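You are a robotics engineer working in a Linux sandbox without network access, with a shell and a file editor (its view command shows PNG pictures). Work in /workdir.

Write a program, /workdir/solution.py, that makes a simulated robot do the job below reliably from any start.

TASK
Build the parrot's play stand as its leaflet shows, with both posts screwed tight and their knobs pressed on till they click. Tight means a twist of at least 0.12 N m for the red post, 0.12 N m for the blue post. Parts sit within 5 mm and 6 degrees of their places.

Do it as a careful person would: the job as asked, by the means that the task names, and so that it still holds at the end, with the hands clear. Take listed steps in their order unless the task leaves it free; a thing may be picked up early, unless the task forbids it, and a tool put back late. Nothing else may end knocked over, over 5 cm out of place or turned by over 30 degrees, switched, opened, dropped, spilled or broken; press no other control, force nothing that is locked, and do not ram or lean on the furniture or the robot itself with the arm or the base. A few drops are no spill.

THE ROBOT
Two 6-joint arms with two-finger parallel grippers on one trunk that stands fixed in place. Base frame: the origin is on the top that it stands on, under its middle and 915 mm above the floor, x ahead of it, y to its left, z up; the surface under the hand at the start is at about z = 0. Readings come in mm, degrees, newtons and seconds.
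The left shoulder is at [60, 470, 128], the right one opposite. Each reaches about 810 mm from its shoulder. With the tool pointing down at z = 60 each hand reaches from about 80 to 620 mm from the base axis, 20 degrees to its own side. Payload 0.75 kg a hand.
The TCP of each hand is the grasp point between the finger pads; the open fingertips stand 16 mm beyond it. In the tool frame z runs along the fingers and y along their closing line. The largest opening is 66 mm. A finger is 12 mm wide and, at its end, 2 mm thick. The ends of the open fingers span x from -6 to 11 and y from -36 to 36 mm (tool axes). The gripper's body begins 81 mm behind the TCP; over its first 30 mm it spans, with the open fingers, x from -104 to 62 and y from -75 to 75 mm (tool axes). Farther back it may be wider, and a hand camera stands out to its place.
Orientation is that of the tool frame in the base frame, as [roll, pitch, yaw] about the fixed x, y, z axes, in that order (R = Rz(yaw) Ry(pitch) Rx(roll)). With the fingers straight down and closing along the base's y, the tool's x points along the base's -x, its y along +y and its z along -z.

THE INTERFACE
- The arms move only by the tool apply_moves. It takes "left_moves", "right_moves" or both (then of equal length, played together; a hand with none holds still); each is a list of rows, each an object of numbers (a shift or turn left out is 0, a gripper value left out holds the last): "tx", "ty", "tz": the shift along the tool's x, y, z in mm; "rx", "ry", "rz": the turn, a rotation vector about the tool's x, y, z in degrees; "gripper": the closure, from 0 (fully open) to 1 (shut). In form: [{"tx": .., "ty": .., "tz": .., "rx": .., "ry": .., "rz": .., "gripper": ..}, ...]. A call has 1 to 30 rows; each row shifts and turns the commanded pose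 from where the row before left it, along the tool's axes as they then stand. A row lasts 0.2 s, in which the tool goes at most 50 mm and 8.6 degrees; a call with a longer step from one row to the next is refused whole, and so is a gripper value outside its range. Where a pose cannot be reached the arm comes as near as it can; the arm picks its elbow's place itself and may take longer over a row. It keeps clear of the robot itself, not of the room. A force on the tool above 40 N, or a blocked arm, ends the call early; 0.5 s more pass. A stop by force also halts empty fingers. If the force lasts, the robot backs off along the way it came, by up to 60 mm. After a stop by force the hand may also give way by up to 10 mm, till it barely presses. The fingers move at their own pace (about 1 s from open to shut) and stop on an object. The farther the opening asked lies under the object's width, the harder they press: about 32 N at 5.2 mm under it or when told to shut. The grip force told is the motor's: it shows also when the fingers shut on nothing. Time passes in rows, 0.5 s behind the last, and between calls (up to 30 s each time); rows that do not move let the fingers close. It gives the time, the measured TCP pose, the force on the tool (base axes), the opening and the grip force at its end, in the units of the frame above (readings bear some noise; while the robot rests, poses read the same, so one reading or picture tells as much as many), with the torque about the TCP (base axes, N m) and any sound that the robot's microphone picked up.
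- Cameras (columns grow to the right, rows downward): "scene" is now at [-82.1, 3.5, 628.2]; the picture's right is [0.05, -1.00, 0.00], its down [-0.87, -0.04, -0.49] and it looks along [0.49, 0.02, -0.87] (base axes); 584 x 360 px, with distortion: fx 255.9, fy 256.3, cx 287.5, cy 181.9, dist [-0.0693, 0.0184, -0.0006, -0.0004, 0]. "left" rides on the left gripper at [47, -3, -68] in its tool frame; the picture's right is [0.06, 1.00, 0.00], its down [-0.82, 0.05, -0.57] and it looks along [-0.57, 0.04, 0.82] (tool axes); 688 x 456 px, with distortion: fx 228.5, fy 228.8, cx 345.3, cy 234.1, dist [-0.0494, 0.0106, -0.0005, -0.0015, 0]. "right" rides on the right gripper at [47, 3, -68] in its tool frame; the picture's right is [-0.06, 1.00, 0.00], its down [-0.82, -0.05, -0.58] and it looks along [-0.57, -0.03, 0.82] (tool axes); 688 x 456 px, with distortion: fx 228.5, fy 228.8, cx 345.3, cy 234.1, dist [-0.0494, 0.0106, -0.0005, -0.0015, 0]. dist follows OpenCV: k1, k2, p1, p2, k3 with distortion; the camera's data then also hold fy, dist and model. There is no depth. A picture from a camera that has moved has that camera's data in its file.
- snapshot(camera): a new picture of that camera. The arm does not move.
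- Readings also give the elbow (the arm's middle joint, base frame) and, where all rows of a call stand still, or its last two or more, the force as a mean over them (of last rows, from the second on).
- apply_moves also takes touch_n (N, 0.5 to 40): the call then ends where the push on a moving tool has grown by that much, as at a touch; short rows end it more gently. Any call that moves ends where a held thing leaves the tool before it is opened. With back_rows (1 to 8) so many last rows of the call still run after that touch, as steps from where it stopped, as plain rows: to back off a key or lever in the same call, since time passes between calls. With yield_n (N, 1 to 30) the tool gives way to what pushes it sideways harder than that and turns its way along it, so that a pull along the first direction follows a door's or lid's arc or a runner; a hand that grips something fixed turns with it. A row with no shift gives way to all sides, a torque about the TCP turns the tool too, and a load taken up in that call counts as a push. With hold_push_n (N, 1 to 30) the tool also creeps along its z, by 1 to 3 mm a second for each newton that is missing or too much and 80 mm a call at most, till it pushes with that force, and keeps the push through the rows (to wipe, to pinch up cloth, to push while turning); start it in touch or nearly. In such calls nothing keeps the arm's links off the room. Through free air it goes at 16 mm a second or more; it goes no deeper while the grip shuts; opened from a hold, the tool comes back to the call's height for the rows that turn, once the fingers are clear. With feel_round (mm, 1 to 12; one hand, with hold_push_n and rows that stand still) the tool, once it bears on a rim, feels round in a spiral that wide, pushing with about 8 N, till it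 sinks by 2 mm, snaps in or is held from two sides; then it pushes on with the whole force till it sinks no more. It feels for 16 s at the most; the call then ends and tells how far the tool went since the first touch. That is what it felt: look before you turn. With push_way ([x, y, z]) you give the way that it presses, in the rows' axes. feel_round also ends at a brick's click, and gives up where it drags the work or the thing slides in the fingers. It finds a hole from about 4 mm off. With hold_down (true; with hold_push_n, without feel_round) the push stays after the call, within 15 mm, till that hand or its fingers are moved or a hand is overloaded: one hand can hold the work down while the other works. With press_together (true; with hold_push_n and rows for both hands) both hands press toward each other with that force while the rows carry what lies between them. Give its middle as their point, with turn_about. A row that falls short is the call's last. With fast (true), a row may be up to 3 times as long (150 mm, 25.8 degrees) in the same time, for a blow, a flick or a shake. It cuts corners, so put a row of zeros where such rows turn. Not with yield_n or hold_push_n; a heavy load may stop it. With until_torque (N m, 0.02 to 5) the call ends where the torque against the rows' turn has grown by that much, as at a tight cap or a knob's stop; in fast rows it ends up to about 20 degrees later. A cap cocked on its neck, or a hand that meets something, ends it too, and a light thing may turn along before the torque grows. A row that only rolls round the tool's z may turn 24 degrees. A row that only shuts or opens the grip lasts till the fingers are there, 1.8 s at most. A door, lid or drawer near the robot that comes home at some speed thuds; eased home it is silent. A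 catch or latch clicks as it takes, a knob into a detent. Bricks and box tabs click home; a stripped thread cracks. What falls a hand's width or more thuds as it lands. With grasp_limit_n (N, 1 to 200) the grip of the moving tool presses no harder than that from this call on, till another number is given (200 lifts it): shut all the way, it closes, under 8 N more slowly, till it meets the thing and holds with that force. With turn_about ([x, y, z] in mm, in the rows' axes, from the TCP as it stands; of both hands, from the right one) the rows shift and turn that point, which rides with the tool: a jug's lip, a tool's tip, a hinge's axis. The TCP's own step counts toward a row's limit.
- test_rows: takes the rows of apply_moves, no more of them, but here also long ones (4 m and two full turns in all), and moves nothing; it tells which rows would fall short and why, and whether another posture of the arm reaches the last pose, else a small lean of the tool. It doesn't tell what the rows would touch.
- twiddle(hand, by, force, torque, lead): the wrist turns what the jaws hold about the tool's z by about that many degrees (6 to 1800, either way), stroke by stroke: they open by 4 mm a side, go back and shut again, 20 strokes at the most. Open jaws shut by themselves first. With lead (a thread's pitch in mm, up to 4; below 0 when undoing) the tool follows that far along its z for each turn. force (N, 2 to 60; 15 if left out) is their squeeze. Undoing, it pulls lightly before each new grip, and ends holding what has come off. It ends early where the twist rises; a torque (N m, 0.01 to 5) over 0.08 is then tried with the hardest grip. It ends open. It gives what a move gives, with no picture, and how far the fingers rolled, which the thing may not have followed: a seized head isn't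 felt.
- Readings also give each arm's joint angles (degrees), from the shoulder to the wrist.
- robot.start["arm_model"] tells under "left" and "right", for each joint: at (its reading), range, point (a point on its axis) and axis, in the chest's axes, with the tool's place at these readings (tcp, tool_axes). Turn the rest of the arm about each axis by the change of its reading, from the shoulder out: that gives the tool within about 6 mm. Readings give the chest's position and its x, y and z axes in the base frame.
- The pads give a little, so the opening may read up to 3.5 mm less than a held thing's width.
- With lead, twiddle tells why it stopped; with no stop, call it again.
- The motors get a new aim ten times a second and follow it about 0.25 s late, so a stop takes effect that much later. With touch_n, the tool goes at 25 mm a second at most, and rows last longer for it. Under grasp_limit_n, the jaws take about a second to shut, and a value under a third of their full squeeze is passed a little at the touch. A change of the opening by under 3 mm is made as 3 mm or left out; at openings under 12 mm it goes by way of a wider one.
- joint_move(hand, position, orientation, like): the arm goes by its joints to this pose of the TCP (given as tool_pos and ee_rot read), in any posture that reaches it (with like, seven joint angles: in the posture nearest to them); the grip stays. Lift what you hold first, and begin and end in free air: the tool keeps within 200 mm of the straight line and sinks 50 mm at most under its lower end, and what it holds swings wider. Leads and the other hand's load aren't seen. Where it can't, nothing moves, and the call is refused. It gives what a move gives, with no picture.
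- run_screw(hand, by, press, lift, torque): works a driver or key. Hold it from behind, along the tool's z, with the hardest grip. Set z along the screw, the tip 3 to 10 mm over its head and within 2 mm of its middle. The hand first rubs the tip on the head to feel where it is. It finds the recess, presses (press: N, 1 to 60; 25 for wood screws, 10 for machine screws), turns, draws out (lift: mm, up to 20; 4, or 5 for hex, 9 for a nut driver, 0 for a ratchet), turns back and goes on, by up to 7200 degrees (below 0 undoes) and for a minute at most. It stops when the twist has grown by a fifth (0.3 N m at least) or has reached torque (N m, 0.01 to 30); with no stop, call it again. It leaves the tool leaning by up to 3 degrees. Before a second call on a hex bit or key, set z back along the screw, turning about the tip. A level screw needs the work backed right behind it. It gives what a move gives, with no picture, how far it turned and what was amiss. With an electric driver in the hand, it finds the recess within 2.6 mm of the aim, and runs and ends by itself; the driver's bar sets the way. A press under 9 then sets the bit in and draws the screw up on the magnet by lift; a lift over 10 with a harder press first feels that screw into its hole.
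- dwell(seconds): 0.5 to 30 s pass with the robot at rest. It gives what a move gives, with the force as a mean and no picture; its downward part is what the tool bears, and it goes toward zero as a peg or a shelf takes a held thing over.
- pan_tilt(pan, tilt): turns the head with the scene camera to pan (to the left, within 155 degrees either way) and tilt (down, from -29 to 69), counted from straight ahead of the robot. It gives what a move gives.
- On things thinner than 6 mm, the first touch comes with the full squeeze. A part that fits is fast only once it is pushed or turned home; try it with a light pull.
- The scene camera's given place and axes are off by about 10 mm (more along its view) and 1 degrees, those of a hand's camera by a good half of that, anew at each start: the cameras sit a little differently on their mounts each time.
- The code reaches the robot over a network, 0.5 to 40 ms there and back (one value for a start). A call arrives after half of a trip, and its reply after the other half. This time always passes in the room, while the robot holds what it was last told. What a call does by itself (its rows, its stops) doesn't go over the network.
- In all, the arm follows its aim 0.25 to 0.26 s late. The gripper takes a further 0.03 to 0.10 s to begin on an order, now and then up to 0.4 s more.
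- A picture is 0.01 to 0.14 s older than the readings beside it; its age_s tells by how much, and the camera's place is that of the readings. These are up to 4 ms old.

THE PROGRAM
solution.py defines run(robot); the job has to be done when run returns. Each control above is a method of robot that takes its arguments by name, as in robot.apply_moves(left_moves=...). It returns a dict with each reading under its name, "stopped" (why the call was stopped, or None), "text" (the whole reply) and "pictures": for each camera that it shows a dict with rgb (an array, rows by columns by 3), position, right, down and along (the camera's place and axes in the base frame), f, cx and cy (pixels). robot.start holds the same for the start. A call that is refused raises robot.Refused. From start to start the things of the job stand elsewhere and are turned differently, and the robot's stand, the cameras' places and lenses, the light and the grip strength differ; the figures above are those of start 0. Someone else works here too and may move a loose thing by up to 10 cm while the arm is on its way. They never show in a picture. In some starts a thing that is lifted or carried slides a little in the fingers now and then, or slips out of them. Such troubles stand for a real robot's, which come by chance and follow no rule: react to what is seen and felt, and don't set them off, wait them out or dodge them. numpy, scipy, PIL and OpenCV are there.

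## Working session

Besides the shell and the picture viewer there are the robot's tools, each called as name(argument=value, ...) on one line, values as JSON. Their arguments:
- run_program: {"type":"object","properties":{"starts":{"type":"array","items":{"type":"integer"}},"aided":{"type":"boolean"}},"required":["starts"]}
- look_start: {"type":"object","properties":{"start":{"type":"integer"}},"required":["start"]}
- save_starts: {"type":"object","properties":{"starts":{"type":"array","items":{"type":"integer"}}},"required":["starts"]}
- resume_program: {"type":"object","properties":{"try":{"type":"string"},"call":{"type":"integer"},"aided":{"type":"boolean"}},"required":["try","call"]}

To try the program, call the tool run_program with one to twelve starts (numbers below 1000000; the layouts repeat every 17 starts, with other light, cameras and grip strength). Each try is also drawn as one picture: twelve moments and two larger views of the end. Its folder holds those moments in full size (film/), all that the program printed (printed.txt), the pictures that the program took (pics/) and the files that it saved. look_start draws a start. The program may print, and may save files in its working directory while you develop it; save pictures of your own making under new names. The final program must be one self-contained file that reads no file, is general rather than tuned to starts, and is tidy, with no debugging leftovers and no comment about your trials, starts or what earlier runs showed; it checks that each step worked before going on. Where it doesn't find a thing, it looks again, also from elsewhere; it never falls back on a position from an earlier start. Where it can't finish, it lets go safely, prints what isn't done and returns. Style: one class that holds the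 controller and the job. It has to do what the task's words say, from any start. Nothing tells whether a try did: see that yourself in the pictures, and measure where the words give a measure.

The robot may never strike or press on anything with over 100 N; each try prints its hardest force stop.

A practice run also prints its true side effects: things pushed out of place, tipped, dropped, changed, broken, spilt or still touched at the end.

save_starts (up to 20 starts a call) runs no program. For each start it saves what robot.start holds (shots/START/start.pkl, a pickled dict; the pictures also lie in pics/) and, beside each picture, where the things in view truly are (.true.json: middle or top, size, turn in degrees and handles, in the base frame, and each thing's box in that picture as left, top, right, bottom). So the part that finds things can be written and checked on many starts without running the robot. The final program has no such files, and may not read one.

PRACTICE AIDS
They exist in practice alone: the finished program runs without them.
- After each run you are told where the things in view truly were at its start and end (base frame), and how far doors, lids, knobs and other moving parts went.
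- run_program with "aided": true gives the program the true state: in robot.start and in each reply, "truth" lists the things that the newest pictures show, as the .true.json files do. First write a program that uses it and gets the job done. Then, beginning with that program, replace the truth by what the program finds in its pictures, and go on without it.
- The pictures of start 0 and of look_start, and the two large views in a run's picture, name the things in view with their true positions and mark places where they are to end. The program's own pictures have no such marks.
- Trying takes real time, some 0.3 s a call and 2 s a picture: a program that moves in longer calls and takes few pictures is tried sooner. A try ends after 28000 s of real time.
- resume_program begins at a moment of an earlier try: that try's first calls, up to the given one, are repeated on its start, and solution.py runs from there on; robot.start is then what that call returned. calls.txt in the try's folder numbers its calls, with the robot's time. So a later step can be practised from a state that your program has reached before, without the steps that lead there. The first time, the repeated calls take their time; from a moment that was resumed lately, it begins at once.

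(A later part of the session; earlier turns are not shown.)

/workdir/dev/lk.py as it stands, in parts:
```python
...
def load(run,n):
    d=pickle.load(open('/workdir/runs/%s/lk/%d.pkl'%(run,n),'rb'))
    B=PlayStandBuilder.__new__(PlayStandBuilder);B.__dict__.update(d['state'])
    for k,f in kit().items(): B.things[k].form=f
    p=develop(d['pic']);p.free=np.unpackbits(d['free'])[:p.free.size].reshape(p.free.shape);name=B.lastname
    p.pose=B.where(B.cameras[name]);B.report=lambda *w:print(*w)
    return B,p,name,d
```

```bash
cd /workdir; cat src/b_shapes.py src/d_vision.py
```

```text
# ---------------------------------------------------------------- shapes
# A shape lists what of a thing can be seen (edges, rods, a ball), the room it takes up (solids), and the paint to
# look for when searching for it (probes).  An edge is a set of points, each with its tangent and the normals of the
# two faces that meet there; a painted edge lies within one face.

HUES = ('wood', 'red', 'blue', 'green', 'yellow', 'orange', 'dark', 'steel', 'finger')
STEP = 3.0
NO_SPHERES = np.zeros((0, 4))


def edge(points, tangents, first, second, hue, painted=False, step=STEP):
    rows = np.zeros((len(points), 15))
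    rows[:, 0:3], rows[:, 3:6], rows[:, 6:9], rows[:, 9:12] = points, tangents, first, second
    rows[:, 12:] = HUES.index(hue), step, painted
    return rows


def spread(a, b, step=STEP):
    a, b = np.asarray(a, float), np.asarray(b, float)
    count = max(2, round(length(b - a) / step))
    return a + np.outer((np.arange(count) + 1) / (count + 1), b - a)


def line(a, b, first, second, hue, painted=False, step=STEP):
    return edge(spread(a, b, step), unit(np.subtract(b, a)), first, second, hue, painted, step)


def spokes(count, axis=Z):
    """So many directions all round an axis."""
    u = unit(cross(axis, Y if abs(axis[1]) < 0.9 else X))
    angles = np.linspace(0, 2 * np.pi, count, endpoint=False)
    return np.outer(np.cos(angles), u) + np.outer(np.sin(angles), cross(axis, u))


def circle(centre, axis, radius, hue, painted=False, side=1, step=2.5, bevel=(0, 0)):
    """A rim whose flat face looks along axis; side is -1 where the thing lies outside the circle."""
    out = spokes(max(12, round(6.3 * radius / step)), axis)
    return edge(centre + radius * out, cross(axis, out), unit(axis + bevel[0] * side * out),
                unit(side * out + bevel[1] * axis), hue, painted, step)


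def outline(corners, normal, hue, painted=False, step=STEP):
    """The edges of a flat face whose corners run anticlockwise about its normal."""
    corners = np.asarray(corners, float)
    return np.vstack([line(a, b, normal, unit(cross(b - a, normal)), hue, painted, step)
                      for a, b in zip(corners, np.roll(corners, -1, 0))])


def prism(corners, rise, hue, step=STEP):
    """The edges of a face (corners anticlockwise about rise) that is drawn out by rise."""
    corners, up = np.asarray(corners, float), unit(rise)
    rows = [outline(corners + rise, up, hue, step=step), outline(corners[::-1], -up, hue, step=step)]
    for a, b, c in zip(np.roll(corners, 1, 0), corners, np.roll(corners, -1, 0)):
        if cross(b - a, c - b) @ up > 0:
            rows.append(line(b, b + rise, unit(cross(b - a, up)), unit(cross(c - b, up)), hue, step=step))
    return np.vstack(rows)


def rectangle(x0, x1, y0, y1, z):
    return [(x0, y0, z), (x1, y0, z), (x1, y1, z), (x0, y1, z)]


def rod(a, b, radius, hue):
    points = spread(a, b)
    rows = np.zeros((len(points), 9))
    rows[:, 0:3], rows[:, 3:6], rows[:, 6:] = points, unit(np.subtract(b, a)), (radius, HUES.index(hue), STEP)
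    return rows


def box(x0, x1, y0, y1, z0, z1, round_about=None):
    """A solid: a box, or the cylinder in it about the given axis (0, 1 or 2)."""
    low, high = np.array([x0, y0, z0], float), np.array([x1, y1, z1], float)
    return Record(middle=(low + high) / 2, half=(high - low) / 2, axis=round_about)


def drum(radius, z0, z1, x=0.0, y=0.0):
    return box(x - radius, x + radius, y - radius, y + radius, z0, z1, 2)


def lattice(xs, ys, zs):
    return np.stack(np.meshgrid(xs, ys, zs, indexing='ij'), -1).reshape(-1, 3).astype(float)


def beads(solid, most=8.0):
    """Spheres (x, y, z, radius) that fill a solid."""
    radius = min(most, solid.half.min())
    reach = solid.half - radius
    points = lattice(*[np.linspace(-r, r, int(np.ceil(2 * r / max(1.5 * radius, 9))) + 1) for r in reach])
    if solid.axis is not None:
        across = np.arange(3) != solid.axis
        points[:, across] /= np.maximum(length(points[:, across]) / max(reach[across][0], 1e-6), 1)[:, None]
    return np.c_[points + solid.middle, np.full(len(points), radius)]


def moved_spheres(t, spheres):
    centres = apply(t, spheres[:, :3])
    return np.concatenate([centres, np.broadcast_to(spheres[:, 3:], centres.shape[:-1] + (1,))], -1)


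def sphere_gaps(spheres, others):
    """The distance from each sphere to the nearest of the others."""
    others = np.swapaxes(others, -1, -2)
    centres = others[..., :3, :]
    squares = (spheres[..., :3] ** 2).sum(-1, keepdims=True) + (centres ** 2).sum(-2, keepdims=True) - 2 * spheres[..., :3] @ centres
    return (np.sqrt(np.maximum(squares, 0)) - spheres[..., 3:] - others[..., 3:, :]).min(-1)


def shape(edges=(), rods=(), ball=None, solids=(), probes=(), period=0, rest=0.0, falls=()):
    """period is the turn about z after which it looks the same (0: any), rest the height of its origin on a top.

    falls are the other poses in which it may come to lie on a top.
    """
    corners = np.array([solid.middle + sign * solid.half for solid in solids for sign in (-1, 1)] or [np.zeros(3)])
    middle, half = (corners.max(0) + corners.min(0)) / 2, np.ptp(corners, axis=0) / 2
    return Record(edges=np.vstack([np.zeros((0, 15)), *edges]), rods=np.vstack([np.zeros((0, 9)), *rods]), ball=ball,
                  solids=solids, beads=np.vstack([NO_SPHERES, *map(beads, solids)]), middle=middle, half=half,
                  radius=length(half) + 2, probes=probes, period=period, lies=[pose(rest * Z), *falls])


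def turnable(form, place):
    """Whether a turn about the vertical shows on a shape in that pose."""
    return bool(form.period or abs(place[2, 2]) < 0.9)


def contour(form, eye):
    """The points of a shape that can show as an edge from eye: rows of point, tangent, outward way, hue, spacing."""
    e = form.edges
    sight = unit(eye - e[:, 0:3])
    first, second = (sight * e[:, 6:9]).sum(1), (sight * e[:, 9:12]).sum(1)
    painted = e[:, 14] > 0
    out = np.where(painted[:, None], e[:, 9:12], e[:, 6:9] + e[:, 9:12])
    rows = [np.c_[e[:, 0:6], out, e[:, 12:14]][np.where(painted, first > 0.15, first * second < 0)]]
    r = form.rods
    across = eye - r[:, 0:3]
    across -= (across * r[:, 3:6]).sum(1, keepdims=True) * r[:, 3:6]
    cos = r[:, 6] / np.maximum(length(across), 1e-6)
    r, across, cos = r[cos < 0.9], unit(across[cos < 0.9]), cos[cos < 0.9, None]
    for sign in (1, -1):
        out = cos * across + sign * np.sqrt(1 - cos ** 2) * cross(r[:, 3:6], across)
        rows.append(np.c_[r[:, 0:3] + r[:, 6:7] * out, r[:, 3:6], out, r[:, 7:9]])
    if form.ball:
        middle, radius, hue = form.ball
        way = unit(eye - middle)
        cos = min(radius / length(eye - middle), 0.9)
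        rim = circle(middle + radius * cos * way, way, radius * np.sqrt(1 - cos ** 2), hue, step=2.0)
        rows.append(np.c_[rim[:, 0:6], rim[:, 9:14]][rim[:, 2] > 1.0])
    return np.vstack(rows)


def hides(solid, eye, points, margins):
    """Which of the points lie behind the solid, grown by their margins, as seen from eye."""
    start, way, half = eye - solid.middle, points - eye, np.maximum(solid.half + margins[:, None], 0.1)
    way = np.where(np.abs(way) < 1e-9, 1e-9, way)
    a, b = (-half - start) / way, (half - start) / way
    enter, leave = np.minimum(a, b), np.maximum(a, b)
    if solid.axis is not None:
        i, j = [k for k in range(3) if k != solid.axis]
        square = way[:, i] ** 2 + way[:, j] ** 2
        middle = -(start[i] * way[:, i] + start[j] * way[:, j]) / square
        chord = middle ** 2 - (start[i] ** 2 + start[j] ** 2 - half[:, i] ** 2) / square
        root = np.sqrt(np.maximum(chord, 0))
        enter[:, i], leave[:, i] = middle - root, np.where(chord > 0, middle + root, -1)
    enter, leave = enter.max(1), leave.min(1)
    return (enter < leave) & (enter < 1 - (2.0 + 2 * np.maximum(margins, 0)) / length(way)) & (leave > 0)


def behind_spheres(spheres, eye, points):
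    """For each of the points, whether any sphere (x, y, z, radius) stands between it and eye."""
    centres = spheres[:, :3] - eye
    along = unit(points - eye) @ centres.T
    return (((centres ** 2).sum(1) - along ** 2 < spheres[:, 3] ** 2) & (along > 0)
            & (along < length(points - eye)[:, None])).any(1)


def distance_to(solid, points):
    """The distance of the points from the solid, below zero inside it."""
    d = np.abs(points - solid.middle)
    if solid.axis is None:
        d = d - solid.half
    else:
        i, j = [k for k in range(3) if k != solid.axis]
        d = np.stack([np.hypot(d[..., i], d[..., j]) - solid.half[i], d[..., solid.axis] - solid.half[solid.axis]], -1)
    return length(np.maximum(d, 0)) + np.minimum(d.max(-1), 0)


# ---------------------------------------------------------------- pictures

# Hue angle (from, to) and saturation (from, to) of each paint in the plane of log(R/G) and log(G/B).
PAINTS = {'wood': (42, 88, 0.1, 0.66), 'red': (-16, 11, 0.45, 9), 'blue': (-142, -98, 0.3, 9),
          'green': (112, 158, 0.28, 9), 'yellow': (69, 100, 0.47, 9), 'orange': (15, 52, 0.48, 9)}


def ramp(value, middle, width):
    return np.clip((value - middle) / width + 0.5, 0, 1)


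def camera_pose(data):
    return pose(data['position'], Rotation.from_matrix(np.array([data['right'], data['down'], data['along']]).T).as_matrix())


def develop(data):
    """A picture with its lens, its camera's pose as read, and its colours set against the white."""
    rgb = np.asarray(data['rgb'], np.float32)
    soft = cv2.GaussianBlur(rgb, (0, 0), 0.7)
    log = np.log(soft + 10)
    a, b = log[..., 0] - log[..., 1], log[..., 1] - log[..., 2]
    pale = (soft.min(2) > 100) & (soft.max(2) < 252)
    white = np.zeros(2)
    for reach in (0.2, 0.12, 0.08):
        near = pale & (np.hypot(a - white[0], b - white[1]) < reach)
        if near.sum() > 1500:
            white = np.array([np.median(a[near]), np.median(b[near])])
    a, b = a - white[0], b - white[1]
    return Record(rgb=soft, light=log.mean(2), hue=np.degrees(np.arctan2(b, a)), strength=np.hypot(a, b),
                  focal=np.array([data['f'], data.get('fy', data['f'])]), centre=np.array([data['cx'], data['cy']]),
                  lens=np.array(data.get('dist', np.zeros(5)), float), size=np.array(rgb.shape[1::-1]),
                  pose=camera_pose(data), free=np.ones(rgb.shape[:2], np.uint8), maps={})


def paint_map(picture, hue):
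    """How much each pixel looks like that paint, from 0 to 1.  In a glare, paints look paler and yellower."""
    if hue not in picture.maps:
        a0, a1, s0, s1 = PAINTS[hue]
        brightness = picture.rgb.max(2)
        glare = ramp(brightness, 220, 60)
        strength = picture.strength / (1 - 0.3 * glare)
        picture.maps[hue] = (ramp(picture.hue, a0, 10) * ramp(picture.hue - 22 * glare, a1, -10) * ramp(strength, s0, 0.5 * s0)
                             * ramp(strength, s1, -0.2) * ramp(brightness, 45, 25)).astype(np.float32)
    return picture.maps[hue]


def project(picture, points):
    """The pixels of points in the camera's frame; what lies behind the camera comes out far off."""
    k1, k2, p1, p2, k3 = picture.lens
    depth = np.maximum(points[..., 2], 1e-3)
    x, y = np.clip(points[..., 0] / depth, -3, 3), np.clip(points[..., 1] / depth, -3, 3)
    r2 = x * x + y * y
    radial = 1 + np.minimum(r2, 4) * (k1 + np.minimum(r2, 4) * (k2 + np.minimum(r2, 4) * k3))
    return np.stack([x * radial + 2 * p1 * x * y + p2 * (r2 + 2 * x * x),
                     y * radial + p1 * (r2 + 2 * y * y) + 2 * p2 * x * y], -1) * picture.focal + picture.centre


def pixels_of(picture, points):
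    return project(picture, apply(inverse(picture.pose), points))


def sample(image, pixels):
    pixels = pixels.astype(np.float32)
    return cv2.remap(image, pixels[..., 0], pixels[..., 1], cv2.INTER_LINEAR, borderMode=cv2.BORDER_REPLICATE)


def in_view(picture, pixels, border=4):
    inside = ((pixels > border) & (pixels < picture.size - 1 - border)).all(-1)
    index = np.clip(np.rint(pixels), 0, picture.size - 1).astype(int)
    return inside & (picture.free[index[..., 1], index[..., 0]] > 0)


def blank_fingers(picture, mount, opening):
    """Marks the pixels that the camera's own fingers cover."""
    corners = np.array([(-38, 9.8, -80), (-2.4, 0, 16), (8, 0, 17), (8, 2.5, 15), (17, 23, -33), (20, 60, -37), (20, 120, -50)])
    covered = np.zeros_like(picture.free)
    for sign in BOTH:
        pixels = project(picture, apply(inverse(mount), (corners + opening / 2 * Y) * [1, sign, 1]))
        pixels = np.vstack([pixels, picture.centre + [sign * 900, 500], [pixels[0, 0], picture.centre[1] + 500]])
        cv2.fillPoly(covered, [np.rint(pixels).astype(np.int32)], 1)
    picture.free[cv2.dilate(covered, np.ones((7, 7))) > 0] = 0


def visible_marks(picture, scene, spheres):
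    """The contour points of the things in scene, a list of (shape, pose), that nothing hides."""
    eye = picture.pose[:3, 3]
    rows = []
    for owner, (form, place) in enumerate(scene):
        c = contour(form, apply(inverse(place), eye))
        rows.append(np.c_[apply(place, c[:, 0:3]), c[:, 3:6] @ place[:3, :3].T, c[:, 6:9] @ place[:3, :3].T, c[:, 9:],
                          np.full(len(c), owner)])
    rows = np.vstack(rows)
    rows = rows[((rows[:, :3] - eye) @ picture.pose[:3, 2] > 12) & in_view(picture, pixels_of(picture, rows[:, :3]))]
    hidden = behind_spheres(spheres, eye, rows[:, :3])
    for owner, (form, place) in enumerate(scene):
        middle = apply(place, form.middle) - eye
        near = np.flatnonzero(~hidden & (length(cross(unit(rows[:, :3] - eye), middle)) < form.radius))
        back = inverse(place)
        for solid in form.solids if len(near) else ():
            hidden[near] |= hides(solid, apply(back, eye), apply(back, rows[near, :3]), np.where(rows[near, 11] == owner, -0.7, 0.6))
    rows = rows[~hidden]
    points = rows[:, :3]
    pixels = pixels_of(picture, points)
    slopes = np.stack([(pixels_of(picture, points + 0.1 * axis) - pixels) / 0.1 for axis in (X, Y, Z)], 2)
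    along, outward = (slopes @ rows[:, 3:6, None])[..., 0], (slopes @ rows[:, 6:9, None])[..., 0]
    normals = unit(along)[:, ::-1] * [1, -1]
    normals *= np.sign((outward * normals).sum(1, keepdims=True))
    return Record(points=points, pixels=pixels, normals=normals, slopes=(normals[:, :, None] * slopes).sum(1),
                  hues=rows[:, 9].astype(int), owners=rows[:, 11].astype(int),
                  weights=np.minimum(length(along) * rows[:, 10] / 2.5, 1.0))


def find_edges(picture, marks, reaches):
    """Searches across each mark, as far as its reach, for its edge: the offset in pixels and whether there was one."""
    offsets = np.arange(-np.ceil(reaches.max()) - 3, np.ceil(reaches.max()) + 3.1, 0.5)
    grid = marks.pixels[:, None] + offsets[:, None] * marks.normals[:, None]
    along = marks.normals[:, None, ::-1] * [1, -1]
    colours = (sample(picture.rgb, grid) + sample(picture.rgb, grid + along) + sample(picture.rgb, grid - along)) / 3
    slope = np.zeros(grid.shape[:2])
    slope[:, 1:-1] = length(colours[:, 2:] - colours[:, :-2])
    fits = np.zeros(grid.shape[:2])
    for index in np.unique(marks.hues):
        rows, hue = marks.hues == index, HUES[index]
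        values = sample(paint_map(picture, hue) if hue in PAINTS else picture.light, grid[rows])
        inner, outer = np.roll(values, 4, 1), np.roll(values, -4, 1)
        if hue in PAINTS:
            fits[rows] = inner * (1 - 0.7 * outer) * np.minimum(slope[rows] / 14, 1) * ramp(slope[rows], 40, 200)
        elif hue == 'steel':
            fits[rows] = np.minimum(slope[rows] / 60, 1)
        else:
            fits[rows] = np.minimum((outer - inner) / (1.2 if hue == 'dark' else 1.0), 1)
    peak = (slope >= np.roll(slope, 1, 1)) & (slope > np.roll(slope, -1, 1)) & (np.abs(offsets) <= reaches[:, None])
    fits *= peak & (fits > 0.1) & in_view(picture, grid, 2)
    best = np.argmax(fits * np.exp(-(offsets / reaches[:, None]) ** 2), 1)
    rows = np.arange(len(best))
    found = fits[rows, best] > 0
    best = np.clip(best, 1, len(offsets) - 2)
    left, middle, right = slope[rows, best - 1], slope[rows, best], slope[rows, best + 1]
    fine = np.clip(0.5 * (left - right) / np.minimum(left - 2 * middle + right, -1e-6), -0.5, 0.5)
    return offsets[best] + 0.5 * fine, found


def top_view(picture, hue, xs, ys, height):
    """What shows at each spot of a level: a paint, or for 'rim k' an edge across the k-th of twelve directions."""
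    pixels = pixels_of(picture, lattice(xs, ys, [height])).reshape(len(xs), len(ys), 2)
    seen = in_view(picture, pixels)
    if hue in PAINTS:
        return sample(paint_map(picture, hue), pixels) * seen
    down, right = np.gradient(cv2.GaussianBlur(sample(picture.light, pixels), (0, 0), 0.6), xs[1] - xs[0])
    way = spokes(24)[int(hue.split()[1])]
    across, along = np.abs(down * way[0] + right * way[1]), np.abs(down * way[1] - right * way[0])
    return cv2.dilate(np.clip((across - 1.5 * along) / 0.04, 0, 1).astype(np.float32), np.ones((2, 2))) * seen


def likely_places(picture, form, lie, floor, low, high, cell=2.0):
    """Where between the corners low and high a shape may lie so on a floor: (score up to 1, pose), best first."""
    lie = shifted(lie, floor * Z)
    rim = int(max(np.abs(apply(lie, points)[:, :2]).max() for points, _, _ in form.probes) * 1.5 / cell) + 1
    span = int(15 / cell)
    xs, ys = [np.arange(a - (rim + span) * cell, b + (rim + span) * cell, cell) for a, b in zip(low, high)]
    size = np.array([len(xs), len(ys)]) - 2 * rim
    best, best_yaw, views = np.full(size, -9.0), np.zeros(size), {}
    for yaw in np.arange(0, max(form.period if lie[2, 2] > 0.9 else 360 * turnable(form, lie), 1), 4.0):
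        score = np.zeros(size, np.float32)
        for points, hue, weight in form.probes:
            for x, y, z in apply(about(2, yaw) @ lie, points).round(1):
                if (hue, z) not in views:
                    views[hue, z] = top_view(picture, hue, xs, ys, z).astype(np.float32)
                i, j = rim + round(x / cell), rim + round(y / cell)
                score += np.float32(weight / len(points)) * views[hue, z][i:i + size[0], j:j + size[1]]
        best_yaw[score > best] = yaw
        best = np.maximum(best, score)
    best = best / sum(max(weight, 0) for _, _, weight in form.probes)
    smooth = cv2.GaussianBlur(best, (0, 0), 0.8)
    peaks = (smooth >= cv2.dilate(smooth, np.ones((2 * span + 1, 2 * span + 1)))) & (best > 0.2)
    peaks = np.argwhere(peaks[span:-span, span:-span]) + span
    return sorted(((best[i, j], flat(xs[i + rim], ys[j + rim], 0, best_yaw[i, j]) @ lie) for i, j in peaks),
                  key=lambda found: -found[0])
```

```bash
cd /workdir; grep -n "" runs/050_start55/out.txt | awk '$2>=690 || $1 ~ /:6[9][0-9]|:7[0-9][0-9]/' | tail -70 | cut -c1-200
```

```text
715: 690   845   look left [ 0.23  0.07 -0.23  0.02  0.   -0.01] bb:79/146 rp:97/40 yr:61/43 s1:87/51 c1:87/41
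716: 691   845   look left [-0.1  -0.05  0.11  0.    0.    0.01] bb:81/146 rp:97/40 yr:60/43 s1:87/52 c1:89/41
717: 691   845 way cup 2 1.34 right [ 1.9   0.   35.58]
718: 695   857   look right [-0.11 -0.13  0.27  0.04  0.06  0.  ] 
719: 695   857 at hand 0.84 69.0
720: 695   857   miss [ 0.25 -0.74  0.26 -0.78  0.58  0.23  4.83] 0.82
721: 697   858   look right [ 0.06  0.07 -0.1   0.03  0.01  0.  ] 
722: 697   858   miss [0.46 1.53 0.46 1.52 1.14 0.23 3.37] 1.59
723: 699   860   look right [-0.08  0.37  0.45  0.04  0.03  0.01] 
724: 699   860   miss [-0.74 -1.47 -0.73 -1.49 -0.17  0.63 -1.84] 1.66
725: 701   861   look right [ 0.62 -0.32 -0.65  0.02  0.11  0.02] 
726: 701   861   miss [1.35 0.82 1.35 0.82 0.26 0.04 1.1 ] 1.58
727: 703   863   look right [-0.01  0.12  0.06 -0.01  0.06 -0.  ] 
728: 703   863   miss [0.4  0.96 0.38 1.01 0.25 0.45 1.22] 1.08
729: 704   864 gripped cup 2 53.0 32.9
730: 706   866   look right [-0. -0.  0. -0.  0.  0.] c2:95/49
731: 706   866 in hand [ 1.15  0.06  0.96  0.91 -0.1  -0.33]
732: 708   873   look right [ 0.2  -0.85 -0.85  0.02 -0.02  0.11] bb:96/108 s1:92/25 s2:82/117 r3:77/52 r4:92/66 c2:91/49
733: 708   873 slid [-0.45  0.2   0.28 -0.27 -0.58  0.07] 0.92 49.0
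734: 708   873 CHECKPOINT hover real 1906
735: 709   873   look right [-0.02  0.01 -0.02 -0.02  0.01  0.01] bb:97/108 s1:100/25 s2:81/117 r3:88/52 r4:94/66 c2:93/49
736: 709   873   aim [-2.08 -4.01 -2.08 -4.01  0.32  0.91 13.85] 4.52
737: 711   874   look right [-0.2  -0.1   0.19  0.03  0.05 -0.04] bb:94/110 s1:100/20 s2:77/116 r3:93/46 r4:96/66 c2:91/49
738: 711   874   aim [-0.86 -0.2  -0.86 -0.2   0.53  1.68  5.2 ] 0.88
739: 713   876   look right [ 0.28  0.15  0.31  0.   -0.06  0.02] bb:95/102 s1:100/24 s2:83/115 r3:90/50 r4:83/66 c2:93/49
740: 713   876   aim [-0.58 -0.7  -0.58 -0.7   0.38  0.12  4.82] 0.91
741: 715   877   look right [-0.15  0.02  0.24  0.   -0.02  0.01] bb:94/100 s1:100/23 s2:72/93 r3:84/50 r4:78/40 c2:91/49
742: 715   877 rim [-0.32 -0.95 -0.32 -0.95 -0.19  0.83 -3.7 ] -3.7
743: 717   878   look right [ 0.15 -0.01 -0.21 -0.    0.   -0.02] bb:96/104 s2:71/88 r3:86/50 r4:67/33 c2:89/48
744: 717   878 rim [ 0.7  -0.22  0.7  -0.22 -3.9  -3.72 -2.18] -2.18
745: 720   881   look right [-0.06  0.08  0.09  0.11  0.01  0.06] bb:90/146 rp:100/22 bp:93/43 gr:74/21 s1:86/41 s2:77/122 r2:100/24 r3:90/72 r4:95/71 c2:89/69
746: 720   881 left at [ 1.38 -0.82  0.76 -3.55 -4.49  0.08] 0.9 69.0
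747: 720   881 CHECKPOINT DONE cup 2 real 1926
748: 723   890   look left [-0.26  0.07  0.88  0.11 -0.02 -0.02] bb:68/200 rp:93/43 bp:99/45 rk:93/45 yr:80/48 gr:88/39 pp:76/147 s1:84/48 s2:83/49 r1:87/21 r2:54/25 r3:64/27
749: 726   897   look right [ 0.34 -0.71  0.63  0.02  0.12  0.05] bb:80/232 rp:88/28 bp:95/38 bk:95/27 yr:61/37 gr:74/25 pp:89/99 s1:92/61 s2:89/61 r1:99/63 r2:99/64 r3:91/65 r4:44/66 c1:72/51 c2:86/4
750: 726   897 inspect {'base': 0.81, 'red post': 0.94, 'blue post': 0.99, 'red knob': 0.94, 'yellow ring': 0.81, 'green ring': 0.88, 'perch': 0.9, 'side 1': 0.92, 'side 2': 0.9, 'rung 1': 1.0, 'rung 
751: 727   900 END real 1946
```

```bash
cd /workdir; tail -95 runs/050_start60/out.txt | cut -c1-200
```

```text
 778  1022   look right [-0.21 -0.59  0.06 -0.   -0.04 -0.01] 
 778  1022   miss [-0.11 -1.02 -0.16 -1.02 -0.05 -0.12 -0.63] 1.03
 779  1023 gripped rung 4 13.5 28.6
 781  1024   look right [ 0.08 -0.02 -0.1  -0.05  0.06 -0.04] r4:88/79
 781  1024 in hand [-0.45 -0.09 -0.7   0.43 -0.04  0.04]
 783  1031   look right [-0.77 -0.36  0.2   0.01 -0.03 -0.12] bb:92/125 pp:34/49 s1:89/70 s2:87/108 r1:47/89 r2:68/93 r3:64/73 r4:78/80
 783  1031 slid [-0.7  -0.05  0.17  0.01  0.55  0.  ] 0.79 80.23
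 783  1031 CHECKPOINT hover real 2222
 784  1031   look right [-0.09  0.    0.13 -0.01 -0.04 -0.  ] bb:94/123 pp:20/50 s1:89/70 s2:87/108 r1:45/89 r2:69/93 r3:61/74 r4:75/80
 784  1031   aim [-2.38  1.53 -2.42  1.52 -0.26  0.18 16.03] 2.86
 786  1033   look right [ 0.33 -0.06  0.12  0.03 -0.04 -0.04] bb:99/109 gr:95/20 pp:12/39 s1:83/65 s2:88/103 r1:45/89 r2:71/93 r3:71/63 r4:72/80
 786  1033   aim [-0.63 -0.21 -0.5  -0.3  -2.09  0.11  4.3 ] 0.66
 788  1034   look right [-0.06  0.21  0.16  0.02 -0.04  0.06] bb:79/144 pp:17/40 s1:80/72 s2:83/115 r1:41/89 r2:69/93 r3:69/66 r4:74/80
 788  1034   aim [ 0.81 -0.14  0.71 -0.14  0.15 -0.12  6.44] 0.82
 790  1036   look right [-0.09 -0.09  0.04  0.02 -0.   -0.  ] bb:97/100 pp:14/27 s1:85/63 s2:87/105 r1:41/90 r2:68/93 r3:66/61 r4:75/80
 790  1036 rim [ 0.35  0.58  0.24  0.57 -0.63  0.72 -4.61] -4.11
 792  1037   look right [-0.08 -0.31 -0.12  0.09 -0.01  0.01] bb:94/89 s1:74/62 s2:80/100 r1:37/90 r2:72/85 r3:54/58 r4:76/70
 792  1037 rim [ 0.88  1.11  0.31  1.11  0.37 -0.11 -3.35] -3.05
 795  1040   look right [ 0.04  0.33 -0.34 -0.11 -0.04 -0.12] bb:77/165 rp:79/42 pp:10/50 s1:82/88 s2:87/116 r1:67/88 r2:73/86 r3:66/64 r4:62/88
 795  1040 left at [ 0.54  1.36 -0.8  -0.68 -0.1  -0.14] 0.63 88.32
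 795  1040 CHECKPOINT DONE rung 4 real 2241
 796  1040   look scene [-0.05  0.01 -0.   -0.   -0.   -0.  ] bb:72/148 yr:58/21 gr:41/20 s1:85/44 s2:95/21 r1:86/36 r2:87/37 r3:72/27
 796  1040 scene bb:72/148 rp:65/17 bp:92/14 rk:84/11 bk:0/0 yr:58/21 gr:41/20 pp:49/6 s1:85/44 s2:95/21 r1:86/36 r2:87/37 r3:72/27 r4:67/16 c1:87/24 c2:86/24
 796  1040 way cup 1 0.02 left [ 2.5  0.  35. ]
 799  1049   look left [ 0.4   0.19 -0.41 -0.04 -0.1  -0.02] bb:43/196 rp:82/34 yr:45/34 s1:60/70 s2:75/28 r1:57/34
 799  1049 at hand 0.71 69.0
 799  1049   miss [-0.45  2.4  -0.44  2.38  0.29  0.16 -1.61] 2.44
 801  1051   look left [-0.1  -0.03  0.75  0.09 -0.01  0.05] bb:48/163 s1:45/35
 801  1051   miss [ 0.6  -0.21  0.62 -0.25  0.49  0.15  0.74] 0.67
 802  1053 gripped cup 1 52.8 28.7
 804  1054   look left [-0.21 -0.28 -0.27 -0.01 -0.02 -0.  ] bb:55/144 rp:84/32 yr:39/35 s1:57/48 c1:86/51
 804  1054 in hand [-1.6   0.04  1.4  -0.26 -0.86  0.08]
 806  1058   look left [-0.48  0.07 -0.3   0.01 -0.1  -0.04] bb:62/121 yr:74/43 s1:69/73 s2:72/77 r1:70/76 r2:85/73 r3:55/66 c1:92/51
 806  1058 slid [-0.85  0.1   0.36 -0.27 -0.97 -0.02] 0.92 51.0
 806  1058 CHECKPOINT hover real 2266
 807  1058   look left [-0.15  0.22 -0.43 -0.16 -0.11 -0.  ] bb:48/122 yr:76/43 s1:62/70 s2:59/76 r1:46/77 r2:75/73 r3:39/66 c1:96/51
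 807  1058   aim [-2.38  0.74 -2.38  0.74 -1.91 -0.74 13.71] 2.49
 809  1060   look left [-0.26 -0.16 -0.05 -0.01 -0.    0.06] bb:51/119 yr:68/38 s1:70/67 s2:72/58 r1:53/69 r2:85/73 r3:57/39 c1:94/51
 809  1060   aim [-0.04  0.18 -0.04  0.18  0.05 -0.23  4.4 ] 0.19
 811  1062   look left [-0.01  0.19  0.27 -0.05  0.01 -0.01] bb:53/121 yr:71/38 s1:63/61 s2:73/50 r1:54/67 r2:83/73 r3:64/22 c1:90/51
 811  1062 rim [ 0.11 -0.36  0.11 -0.36  0.47 -0.11 -1.99] -1.99
 813  1066   look left [0.   0.02 0.05 0.01 0.   0.01] bb:58/123 yr:61/36 s1:67/53 s2:66/49 r1:46/67 r2:83/71 c1:92/51
 813  1066 rim [ 0.12  0.55  0.12  0.55  0.73 -0.2  -4.11] -4.11
 815  1068   look left [ 0.02 -0.06  0.16  0.    0.03  0.  ] bb:49/125 yr:68/35 s1:66/51 s2:67/47 r1:46/67 r2:80/70 c1:86/51
 815  1068 rim [-0.7  -0.38 -0.7  -0.38  1.25  0.46 -3.14] -3.14
 818  1071   look left [ 0.03 -0.15 -0.03  0.08 -0.02  0.  ] bb:66/177 yr:67/40 s1:75/93 s2:75/91 r1:63/80 r2:84/79 r3:54/73 c1:86/69
 818  1071 left at [-0.37  0.28 -0.47  1.77  0.41 -0.21] 0.87 69.0
 818  1071 CHECKPOINT DONE cup 1 real 2300
 819  1071   look scene [-0.01  0.03  0.01 -0.   -0.    0.  ] bb:80/121 bp:93/28 gr:49/21 pp:95/49 s1:35/25 s2:94/38 r1:92/36 r2:70/34 r3:54/36
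 819  1071 scene bb:80/121 rp:0/0 bp:93/28 rk:0/0 bk:90/15 yr:0/0 gr:49/21 pp:95/49 s1:35/25 s2:94/38 r1:92/36 r2:70/34 r3:54/36 r4:24/8 c1:61/15 c2:85/24
 821  1077   look scene [-0.01  0.    0.03 -0.    0.    0.  ] bb:73/154 rp:86/25 bp:89/28 yr:62/21 gr:47/21 pp:87/83 s1:84/44 s2:96/42 r1:86/36 r2:92/37 r3:95/36 r4:74/37 c1:85/25
 821  1077 hand over 0.12 [100.  60.   0.] left
 823  1086   look left [-0.22  0.53  0.31  0.23 -0.07 -0.07] bb:57/155 rp:81/22 yr:45/20 s1:85/46 s2:65/22 r1:54/26 c1:42/45
 823  1086 at hand 0.7 69.0
 823  1086   miss [-0.56 -0.22 -0.53 -0.29  0.37  0.09 -1.58] 0.6
 825  1088   look left [-0.14  0.18  0.33  0.11  0.01 -0.01] bb:48/122
 825  1088   miss [-0.19 -0.62 -0.17 -0.65 -0.11  0.05  0.11] 0.67
 826  1090 gripped cup 2 52.3 29.0
 828  1092   look left [ 0.29 -0.09  0.23 -0.03 -0.08  0.14] bb:52/109 s1:100/21 c1:50/45 c2:83/49
 828  1092 in hand [-1.11  0.08  0.08 -0.39 -1.55 -0.08]
 830  1096   look left [ 0.21  0.45 -1.77  0.02  0.1   0.03] bb:76/41 c2:77/49
 830  1096 slid [0.31 0.14 0.82 0.32 0.64 0.01] 0.78 49.0
 831  1096   look left [ 0.14 -0.1  -0.19  0.    0.   -0.02] bb:71/41 c2:77/49
 831  1096   miss [-1.53  1.47 -1.53  1.47  0.48  0.69  7.73] 2.12
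 833  1097   look left [ 0.33 -0.32 -0.76 -0.03  0.09 -0.04] bb:71/40 c2:80/50
 833  1097   miss [ 0.48 -1.43  0.48 -1.43  0.28  0.56 -1.25] 1.51
 837  1101   look left [-0.34  0.05  0.42 -0.01 -0.12  0.03] bb:50/76 c1:70/27
 838  1101   look left [-0.15  0.15  0.46 -0.06 -0.02  0.02] bb:73/77 c1:74/27
 838  1101 way cup 2 0.06 right [ 2.5  0.  35. ]
 841  1112   look right [-0.62 -0.03 -0.42 -0.08 -0.16 -0.13] bb:88/76 c1:67/37
 841  1112 at hand 0.8 69.0
 841  1112   miss [-1.6   1.74 -1.62  1.7   0.38 -0.11  1.87] 2.37
 843  1114   look right [-0.31 -0.16  0.18  0.01  0.05 -0.02] bb:77/22
 843  1114   miss [-0.78 -0.57 -0.8  -0.63  0.04 -0.02  0.54] 1.02
 844  1116 gripped cup 2 52.8 29.1
 846  1117   look right [-0.22  0.19 -0.4   0.01 -0.08  0.02] bb:83/59 c1:69/33 c2:87/47
 846  1117 in hand [-1.85 -0.52  0.6   0.85  0.44  0.13]
 848  1123   look right [ 0.48 -0.72 -0.06 -0.04  0.01 -0.02] bb:94/115 gr:76/50 s1:92/43 s2:78/65 r1:67/43 r2:87/69 r3:92/55 c2:87/47
 848  1123 slid [ 0.11  0.34 -0.59 -0.21  0.39 -0.  ] 0.87 47.0
 848  1123 CHECKPOINT hover real 2383
 849  1123   look right [ 0.03 -0.03 -0.01  0.01 -0.    0.01] bb:92/115 gr:76/51 s1:92/43 s2:76/65 r1:71/43 r2:88/69 r3:96/55 c2:89/47
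 849  1123   aim [-0.53 -4.23 -0.53 -4.23 -0.28  0.79 15.69] 4.27
 851  1124   look right [-0.04  0.01  0.3   0.06  0.01  0.02] bb:86/115 gr:77/48 s1:91/32 s2:86/58 r1:74/41 r2:85/68 r3:83/28 c2:95/47
 851  1124   aim [ 0.83  1.19  0.83  1.19 -0.66  1.44  4.53] 1.45
 853  1126   look right [-0.06 -0.07 -0.18 -0.01  0.02  0.03] bb:92/116 gr:84/39 s1:72/28 s2:84/45 r1:68/43 r2:86/65 c2:93/47
 853  1126 rim [-0.4  -0.91 -0.4  -0.91 -2.12  2.25 -2.64] -2.64
 855  1127   look right [ 0.01  0.05  0.02 -0.01  0.    0.01] bb:84/113 gr:73/34 s1:69/27 s2:85/42 r1:70/40 r2:79/59 c1:88/20 c2:89/47
 855  1127 rim [ 0.82  0.19  0.82  0.19 -0.69 -0.02 -3.45] -3.45
 858  1130   look right [ 0.02  0.06 -0.23 -0.03 -0.   -0.08] bb:83/168 gr:75/48 s1:91/83 s2:81/75 r1:89/78 r2:90/72 r3:93/65 c1:82/31 c2:73/69
 858  1130 left at [ 0.26  0.32 -0.5  -0.66  1.44 -0.08] 0.74 69.0
 858  1130 CHECKPOINT DONE cup 2 real 2400
 861  1138   look left [ 0.47  0.48  0.67  0.02 -0.14  0.02] bb:55/252 rp:92/48 bp:95/35 yr:90/45 pp:62/99 s1:52/92 s2:69/67 r1:67/51 r2:55/54 r3:56/49 r4:42/50 c1:80/54 c2:60/28
 864  1145   look right [-0.57  0.03  0.26  0.1  -0.16 -0.  ] bb:75/252 rp:78/37 bp:92/50 gr:63/42 pp:78/116 s1:91/70 s2:83/87 r1:92/53 r2:95/52 r3:90/51 r4:77/51 c1:71/33 c2:81/54
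 864  1145 inspect {'base': 0.76, 'red post': 0.92, 'blue post': 0.95, 'red knob': 1.0, 'blue knob': 0.77, 'yellow ring': 0.9, 'perch': 0.79, 'side 1': 0.92, 'side 2': 0.84, 'rung 1': 0.93, 'rung 2': 
 865  1149 END real 2421
```

```bash
cd /workdir; cat dev/ov.py; ls runs/050_start60 runs/050_start60/film; python3 dev/ov.py 050_start60 s=0.7 809 813 815 818
```

```text
import sys,glob,cv2,numpy as np,os
os.environ['NOBUILD']='1'
sys.path.insert(0,'/workdir/dev')
from core import tile
d=sys.argv[1] if not sys.argv[1].isdigit() or len(sys.argv[1])==3 and sys.argv[1][0]=='0' and False else None
a=sys.argv[1:]
run=sorted(glob.glob('/workdir/runs/*'))[-1]
if '_' in a[0]: run='/workdir/runs/'+a.pop(0)
crop=None;sc=0.7
ims=[]
for x in a:
    if x.startswith('c='): crop=[int(v) for v in x[2:].split(',')];continue
    if x.startswith('s='): sc=float(x[2:]);continue
    for f in sorted(glob.glob(run+'/ov/%04d_*.jpg'%int(x))):
        im=cv2.imread(f)
        if crop: im=im[crop[1]:crop[3],crop[0]:crop[2]].copy();cv2.putText(im,x,(5,20),0,0.6,(0,255,255),2)
        ims.append(cv2.resize(im,None,fx=sc,fy=sc,interpolation=cv2.INTER_AREA if sc<1 else cv2.INTER_CUBIC))
tile(ims,max(1,min(len(ims),int(1500/ims[0].shape[1]))))
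runs/050_start60:
calls.txt
cp
film
film.png
lk
moves.pkl
out.txt
ov
pics
printed.txt
solution.py

runs/050_start60/film:
00_0s.png
01_50s.png
02_105s.png
03_179s.png
04_272s.png
05_425s.png
06_581s.png
07_682s.png
08_805s.png
09_920s.png
10_1040s.png
11_1149s.png
```

View /workdir/dev/c.png

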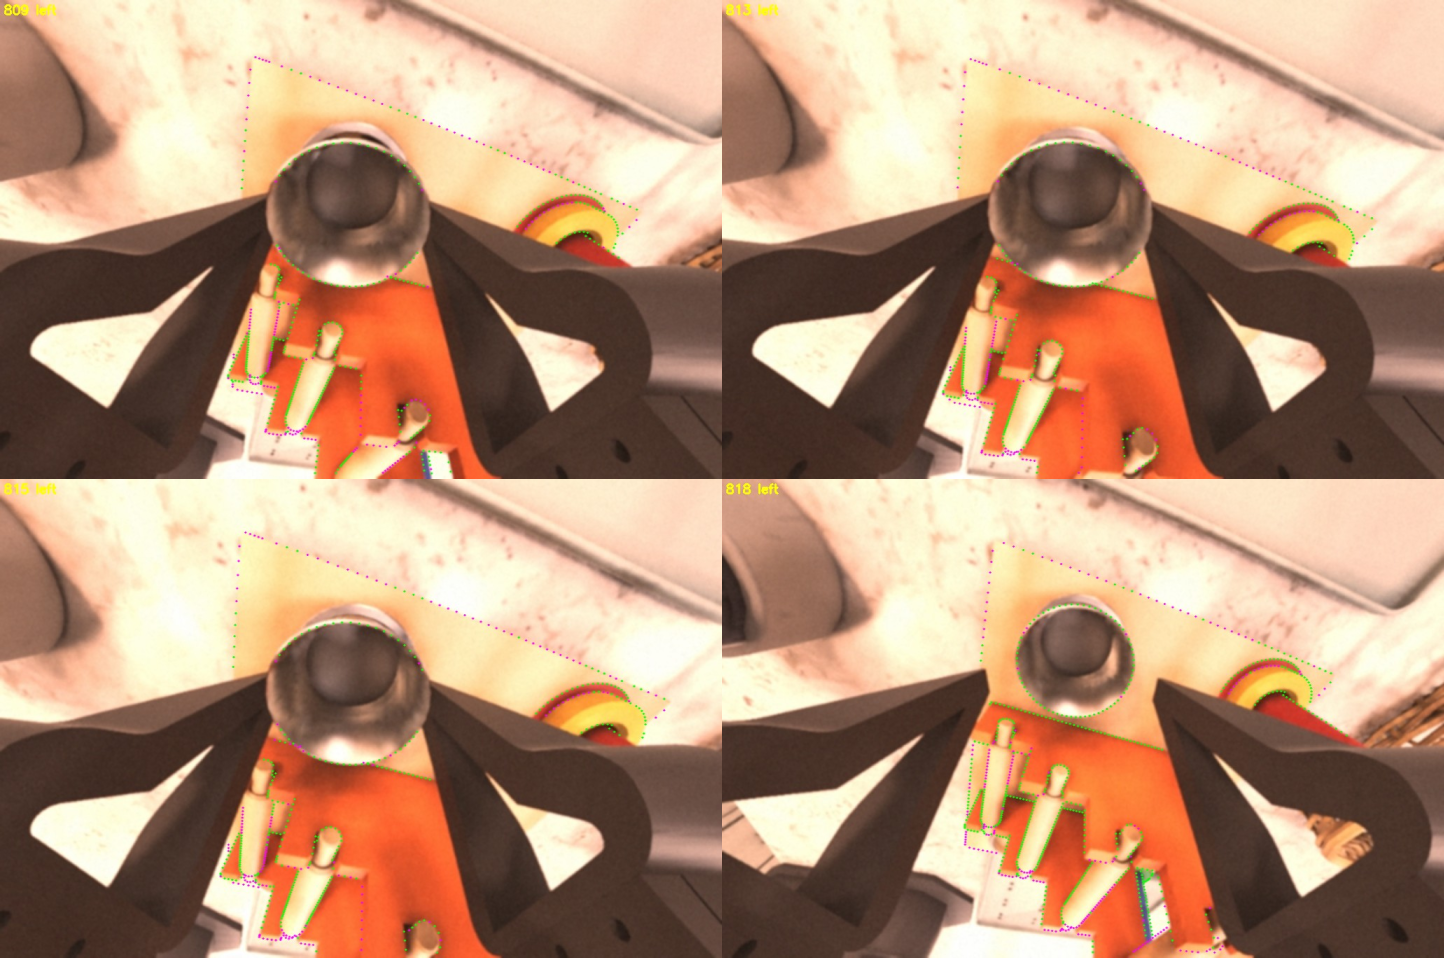

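```bash
cd /workdir; cat > dev/cupt.py <<'EOF'
import sys,glob,pickle,os
os.environ['NOBUILD']='1'
sys.path.insert(0,'/workdir/dev')
from hooks import *
run,a,b=sys.argv[1],int(sys.argv[2]),int(sys.argv[3]);key=sys.argv[4] if len(sys.argv)>4 else 'cup'
for n in range(a,b+1):
    f='/workdir/runs/%s/lk/%d.pkl'%(run,n)
    if os.path.exists(f):
        d=pickle.load(open(f,'rb'))
        print(n,[(t['name'],t['centre'],t['tilt']) for t in d['truth'] if key in t['name']])
EOF
python3 dev/cupt.py 050_start60 804 865 | cut -c1-170; python3 dev/cupt.py 050_start55 706 727 | cut -c1-170
```

```text
804 [('treat cup', [172.0, 305.0, 22.0], 0), ('treat cup', [172.0, 214.0, 53.0], 0)]
806 [('treat cup', [172.0, 305.0, 22.0], 0), ('treat cup', [204.0, 14.0, 69.0], 1)]
807 [('treat cup', [172.0, 305.0, 22.0], 0), ('treat cup', [204.0, 14.0, 69.0], 1)]
809 [('treat cup', [172.0, 305.0, 22.0], 0), ('treat cup', [206.0, 14.0, 59.0], 2)]
811 [('treat cup', [172.0, 305.0, 22.0], 0), ('treat cup', [206.0, 15.0, 53.0], 3)]
813 [('treat cup', [172.0, 305.0, 22.0], 0), ('treat cup', [206.0, 15.0, 51.0], 4)]
815 [('treat cup', [172.0, 305.0, 22.0], 0), ('treat cup', [205.0, 15.0, 47.0], 5)]
818 [('treat cup', [172.0, 305.0, 22.0], 0), ('treat cup', [205.0, 14.0, 46.0], 7)]
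819 [('treat cup', [172.0, 305.0, 22.0], 0), ('treat cup', [205.0, 14.0, 46.0], 7)]
821 [('treat cup', [172.0, 305.0, 22.0], 0), ('treat cup', [205.0, 14.0, 46.0], 7)]
823 [('treat cup', [172.0, 305.0, 22.0], 0), ('treat cup', [205.0, 14.0, 46.0], 7)]
825 [('treat cup', [172.0, 305.0, 22.0], 0), ('treat cup', [205.0, 14.0, 46.0], 7)]
828 [('treat cup', [171.0, 306.0, 51.0], 0), ('treat cup', [205.0, 14.0, 46.0], 7)]
830 [('treat cup', [97.0, 64.0, 44.0], 1), ('treat cup', [205.0, 14.0, 46.0], 7)]
831 [('treat cup', [97.0, 64.0, 44.0], 1), ('treat cup', [205.0, 14.0, 46.0], 7)]
833 [('treat cup', [99.0, 61.0, 36.0], 1), ('treat cup', [205.0, 14.0, 46.0], 7)]
837 [('treat cup', [98.0, 61.0, 17.0], 0), ('treat cup', [205.0, 14.0, 46.0], 7)]
838 [('treat cup', [98.0, 61.0, 17.0], 0), ('treat cup', [205.0, 14.0, 46.0], 7)]
841 [('treat cup', [98.0, 61.0, 17.0], 0), ('treat cup', [205.0, 14.0, 46.0], 7)]
843 [('treat cup', [98.0, 61.0, 17.0], 0), ('treat cup', [205.0, 14.0, 46.0], 7)]
846 [('treat cup', [98.0, 60.0, 46.0], 0), ('treat cup', [205.0, 14.0, 46.0], 7)]
848 [('treat cup', [207.0, -192.0, 68.0], 1), ('treat cup', [205.0, 14.0, 46.0], 7)]
849 [('treat cup', [207.0, -192.0, 68.0], 1), ('treat cup', [205.0, 14.0, 46.0], 7)]
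851 [('treat cup', [207.0, -189.0, 57.0], 2), ('treat cup', [205.0, 14.0, 46.0], 7)]
853 [('treat cup', [205.0, -191.0, 50.0], 3), ('treat cup', [205.0, 14.0, 46.0], 7)]
855 [('treat cup', [206.0, -191.0, 43.0], 0), ('treat cup', [205.0, 14.0, 46.0], 7)]
858 [('treat cup', [206.0, -191.0, 43.0], 0), ('treat cup', [205.0, 14.0, 46.0], 7)]
861 [('treat cup', [206.0, -191.0, 43.0], 0), ('treat cup', [205.0, 14.0, 46.0], 7)]
864 [('treat cup', [206.0, -191.0, 43.0], 0), ('treat cup', [205.0, 14.0, 46.0], 7)]
706 [('treat cup', [50.0, 106.0, 49.0], 0), ('treat cup', [132.0, -165.0, 43.0], 0)]
708 [('treat cup', [337.0, -178.0, 67.0], 1), ('treat cup', [132.0, -165.0, 43.0], 0)]
709 [('treat cup', [337.0, -178.0, 67.0], 1), ('treat cup', [132.0, -165.0, 43.0], 0)]
711 [('treat cup', [338.0, -175.0, 58.0], 2), ('treat cup', [132.0, -165.0, 43.0], 0)]
713 [('treat cup', [338.0, -176.0, 58.0], 1), ('treat cup', [132.0, -165.0, 43.0], 0)]
715 [('treat cup', [337.0, -176.0, 49.0], 1), ('treat cup', [132.0, -165.0, 43.0], 0)]
717 [('treat cup', [337.0, -175.0, 46.0], 7), ('treat cup', [132.0, -165.0, 43.0], 0)]
720 [('treat cup', [337.0, -176.0, 46.0], 7), ('treat cup', [132.0, -165.0, 43.0], 0)]
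723 [('treat cup', [337.0, -176.0, 46.0], 7), ('treat cup', [132.0, -165.0, 43.0], 0)]
726 [('treat cup', [337.0, -176.0, 46.0], 7), ('treat cup', [132.0, -165.0, 43.0], 0)]
```

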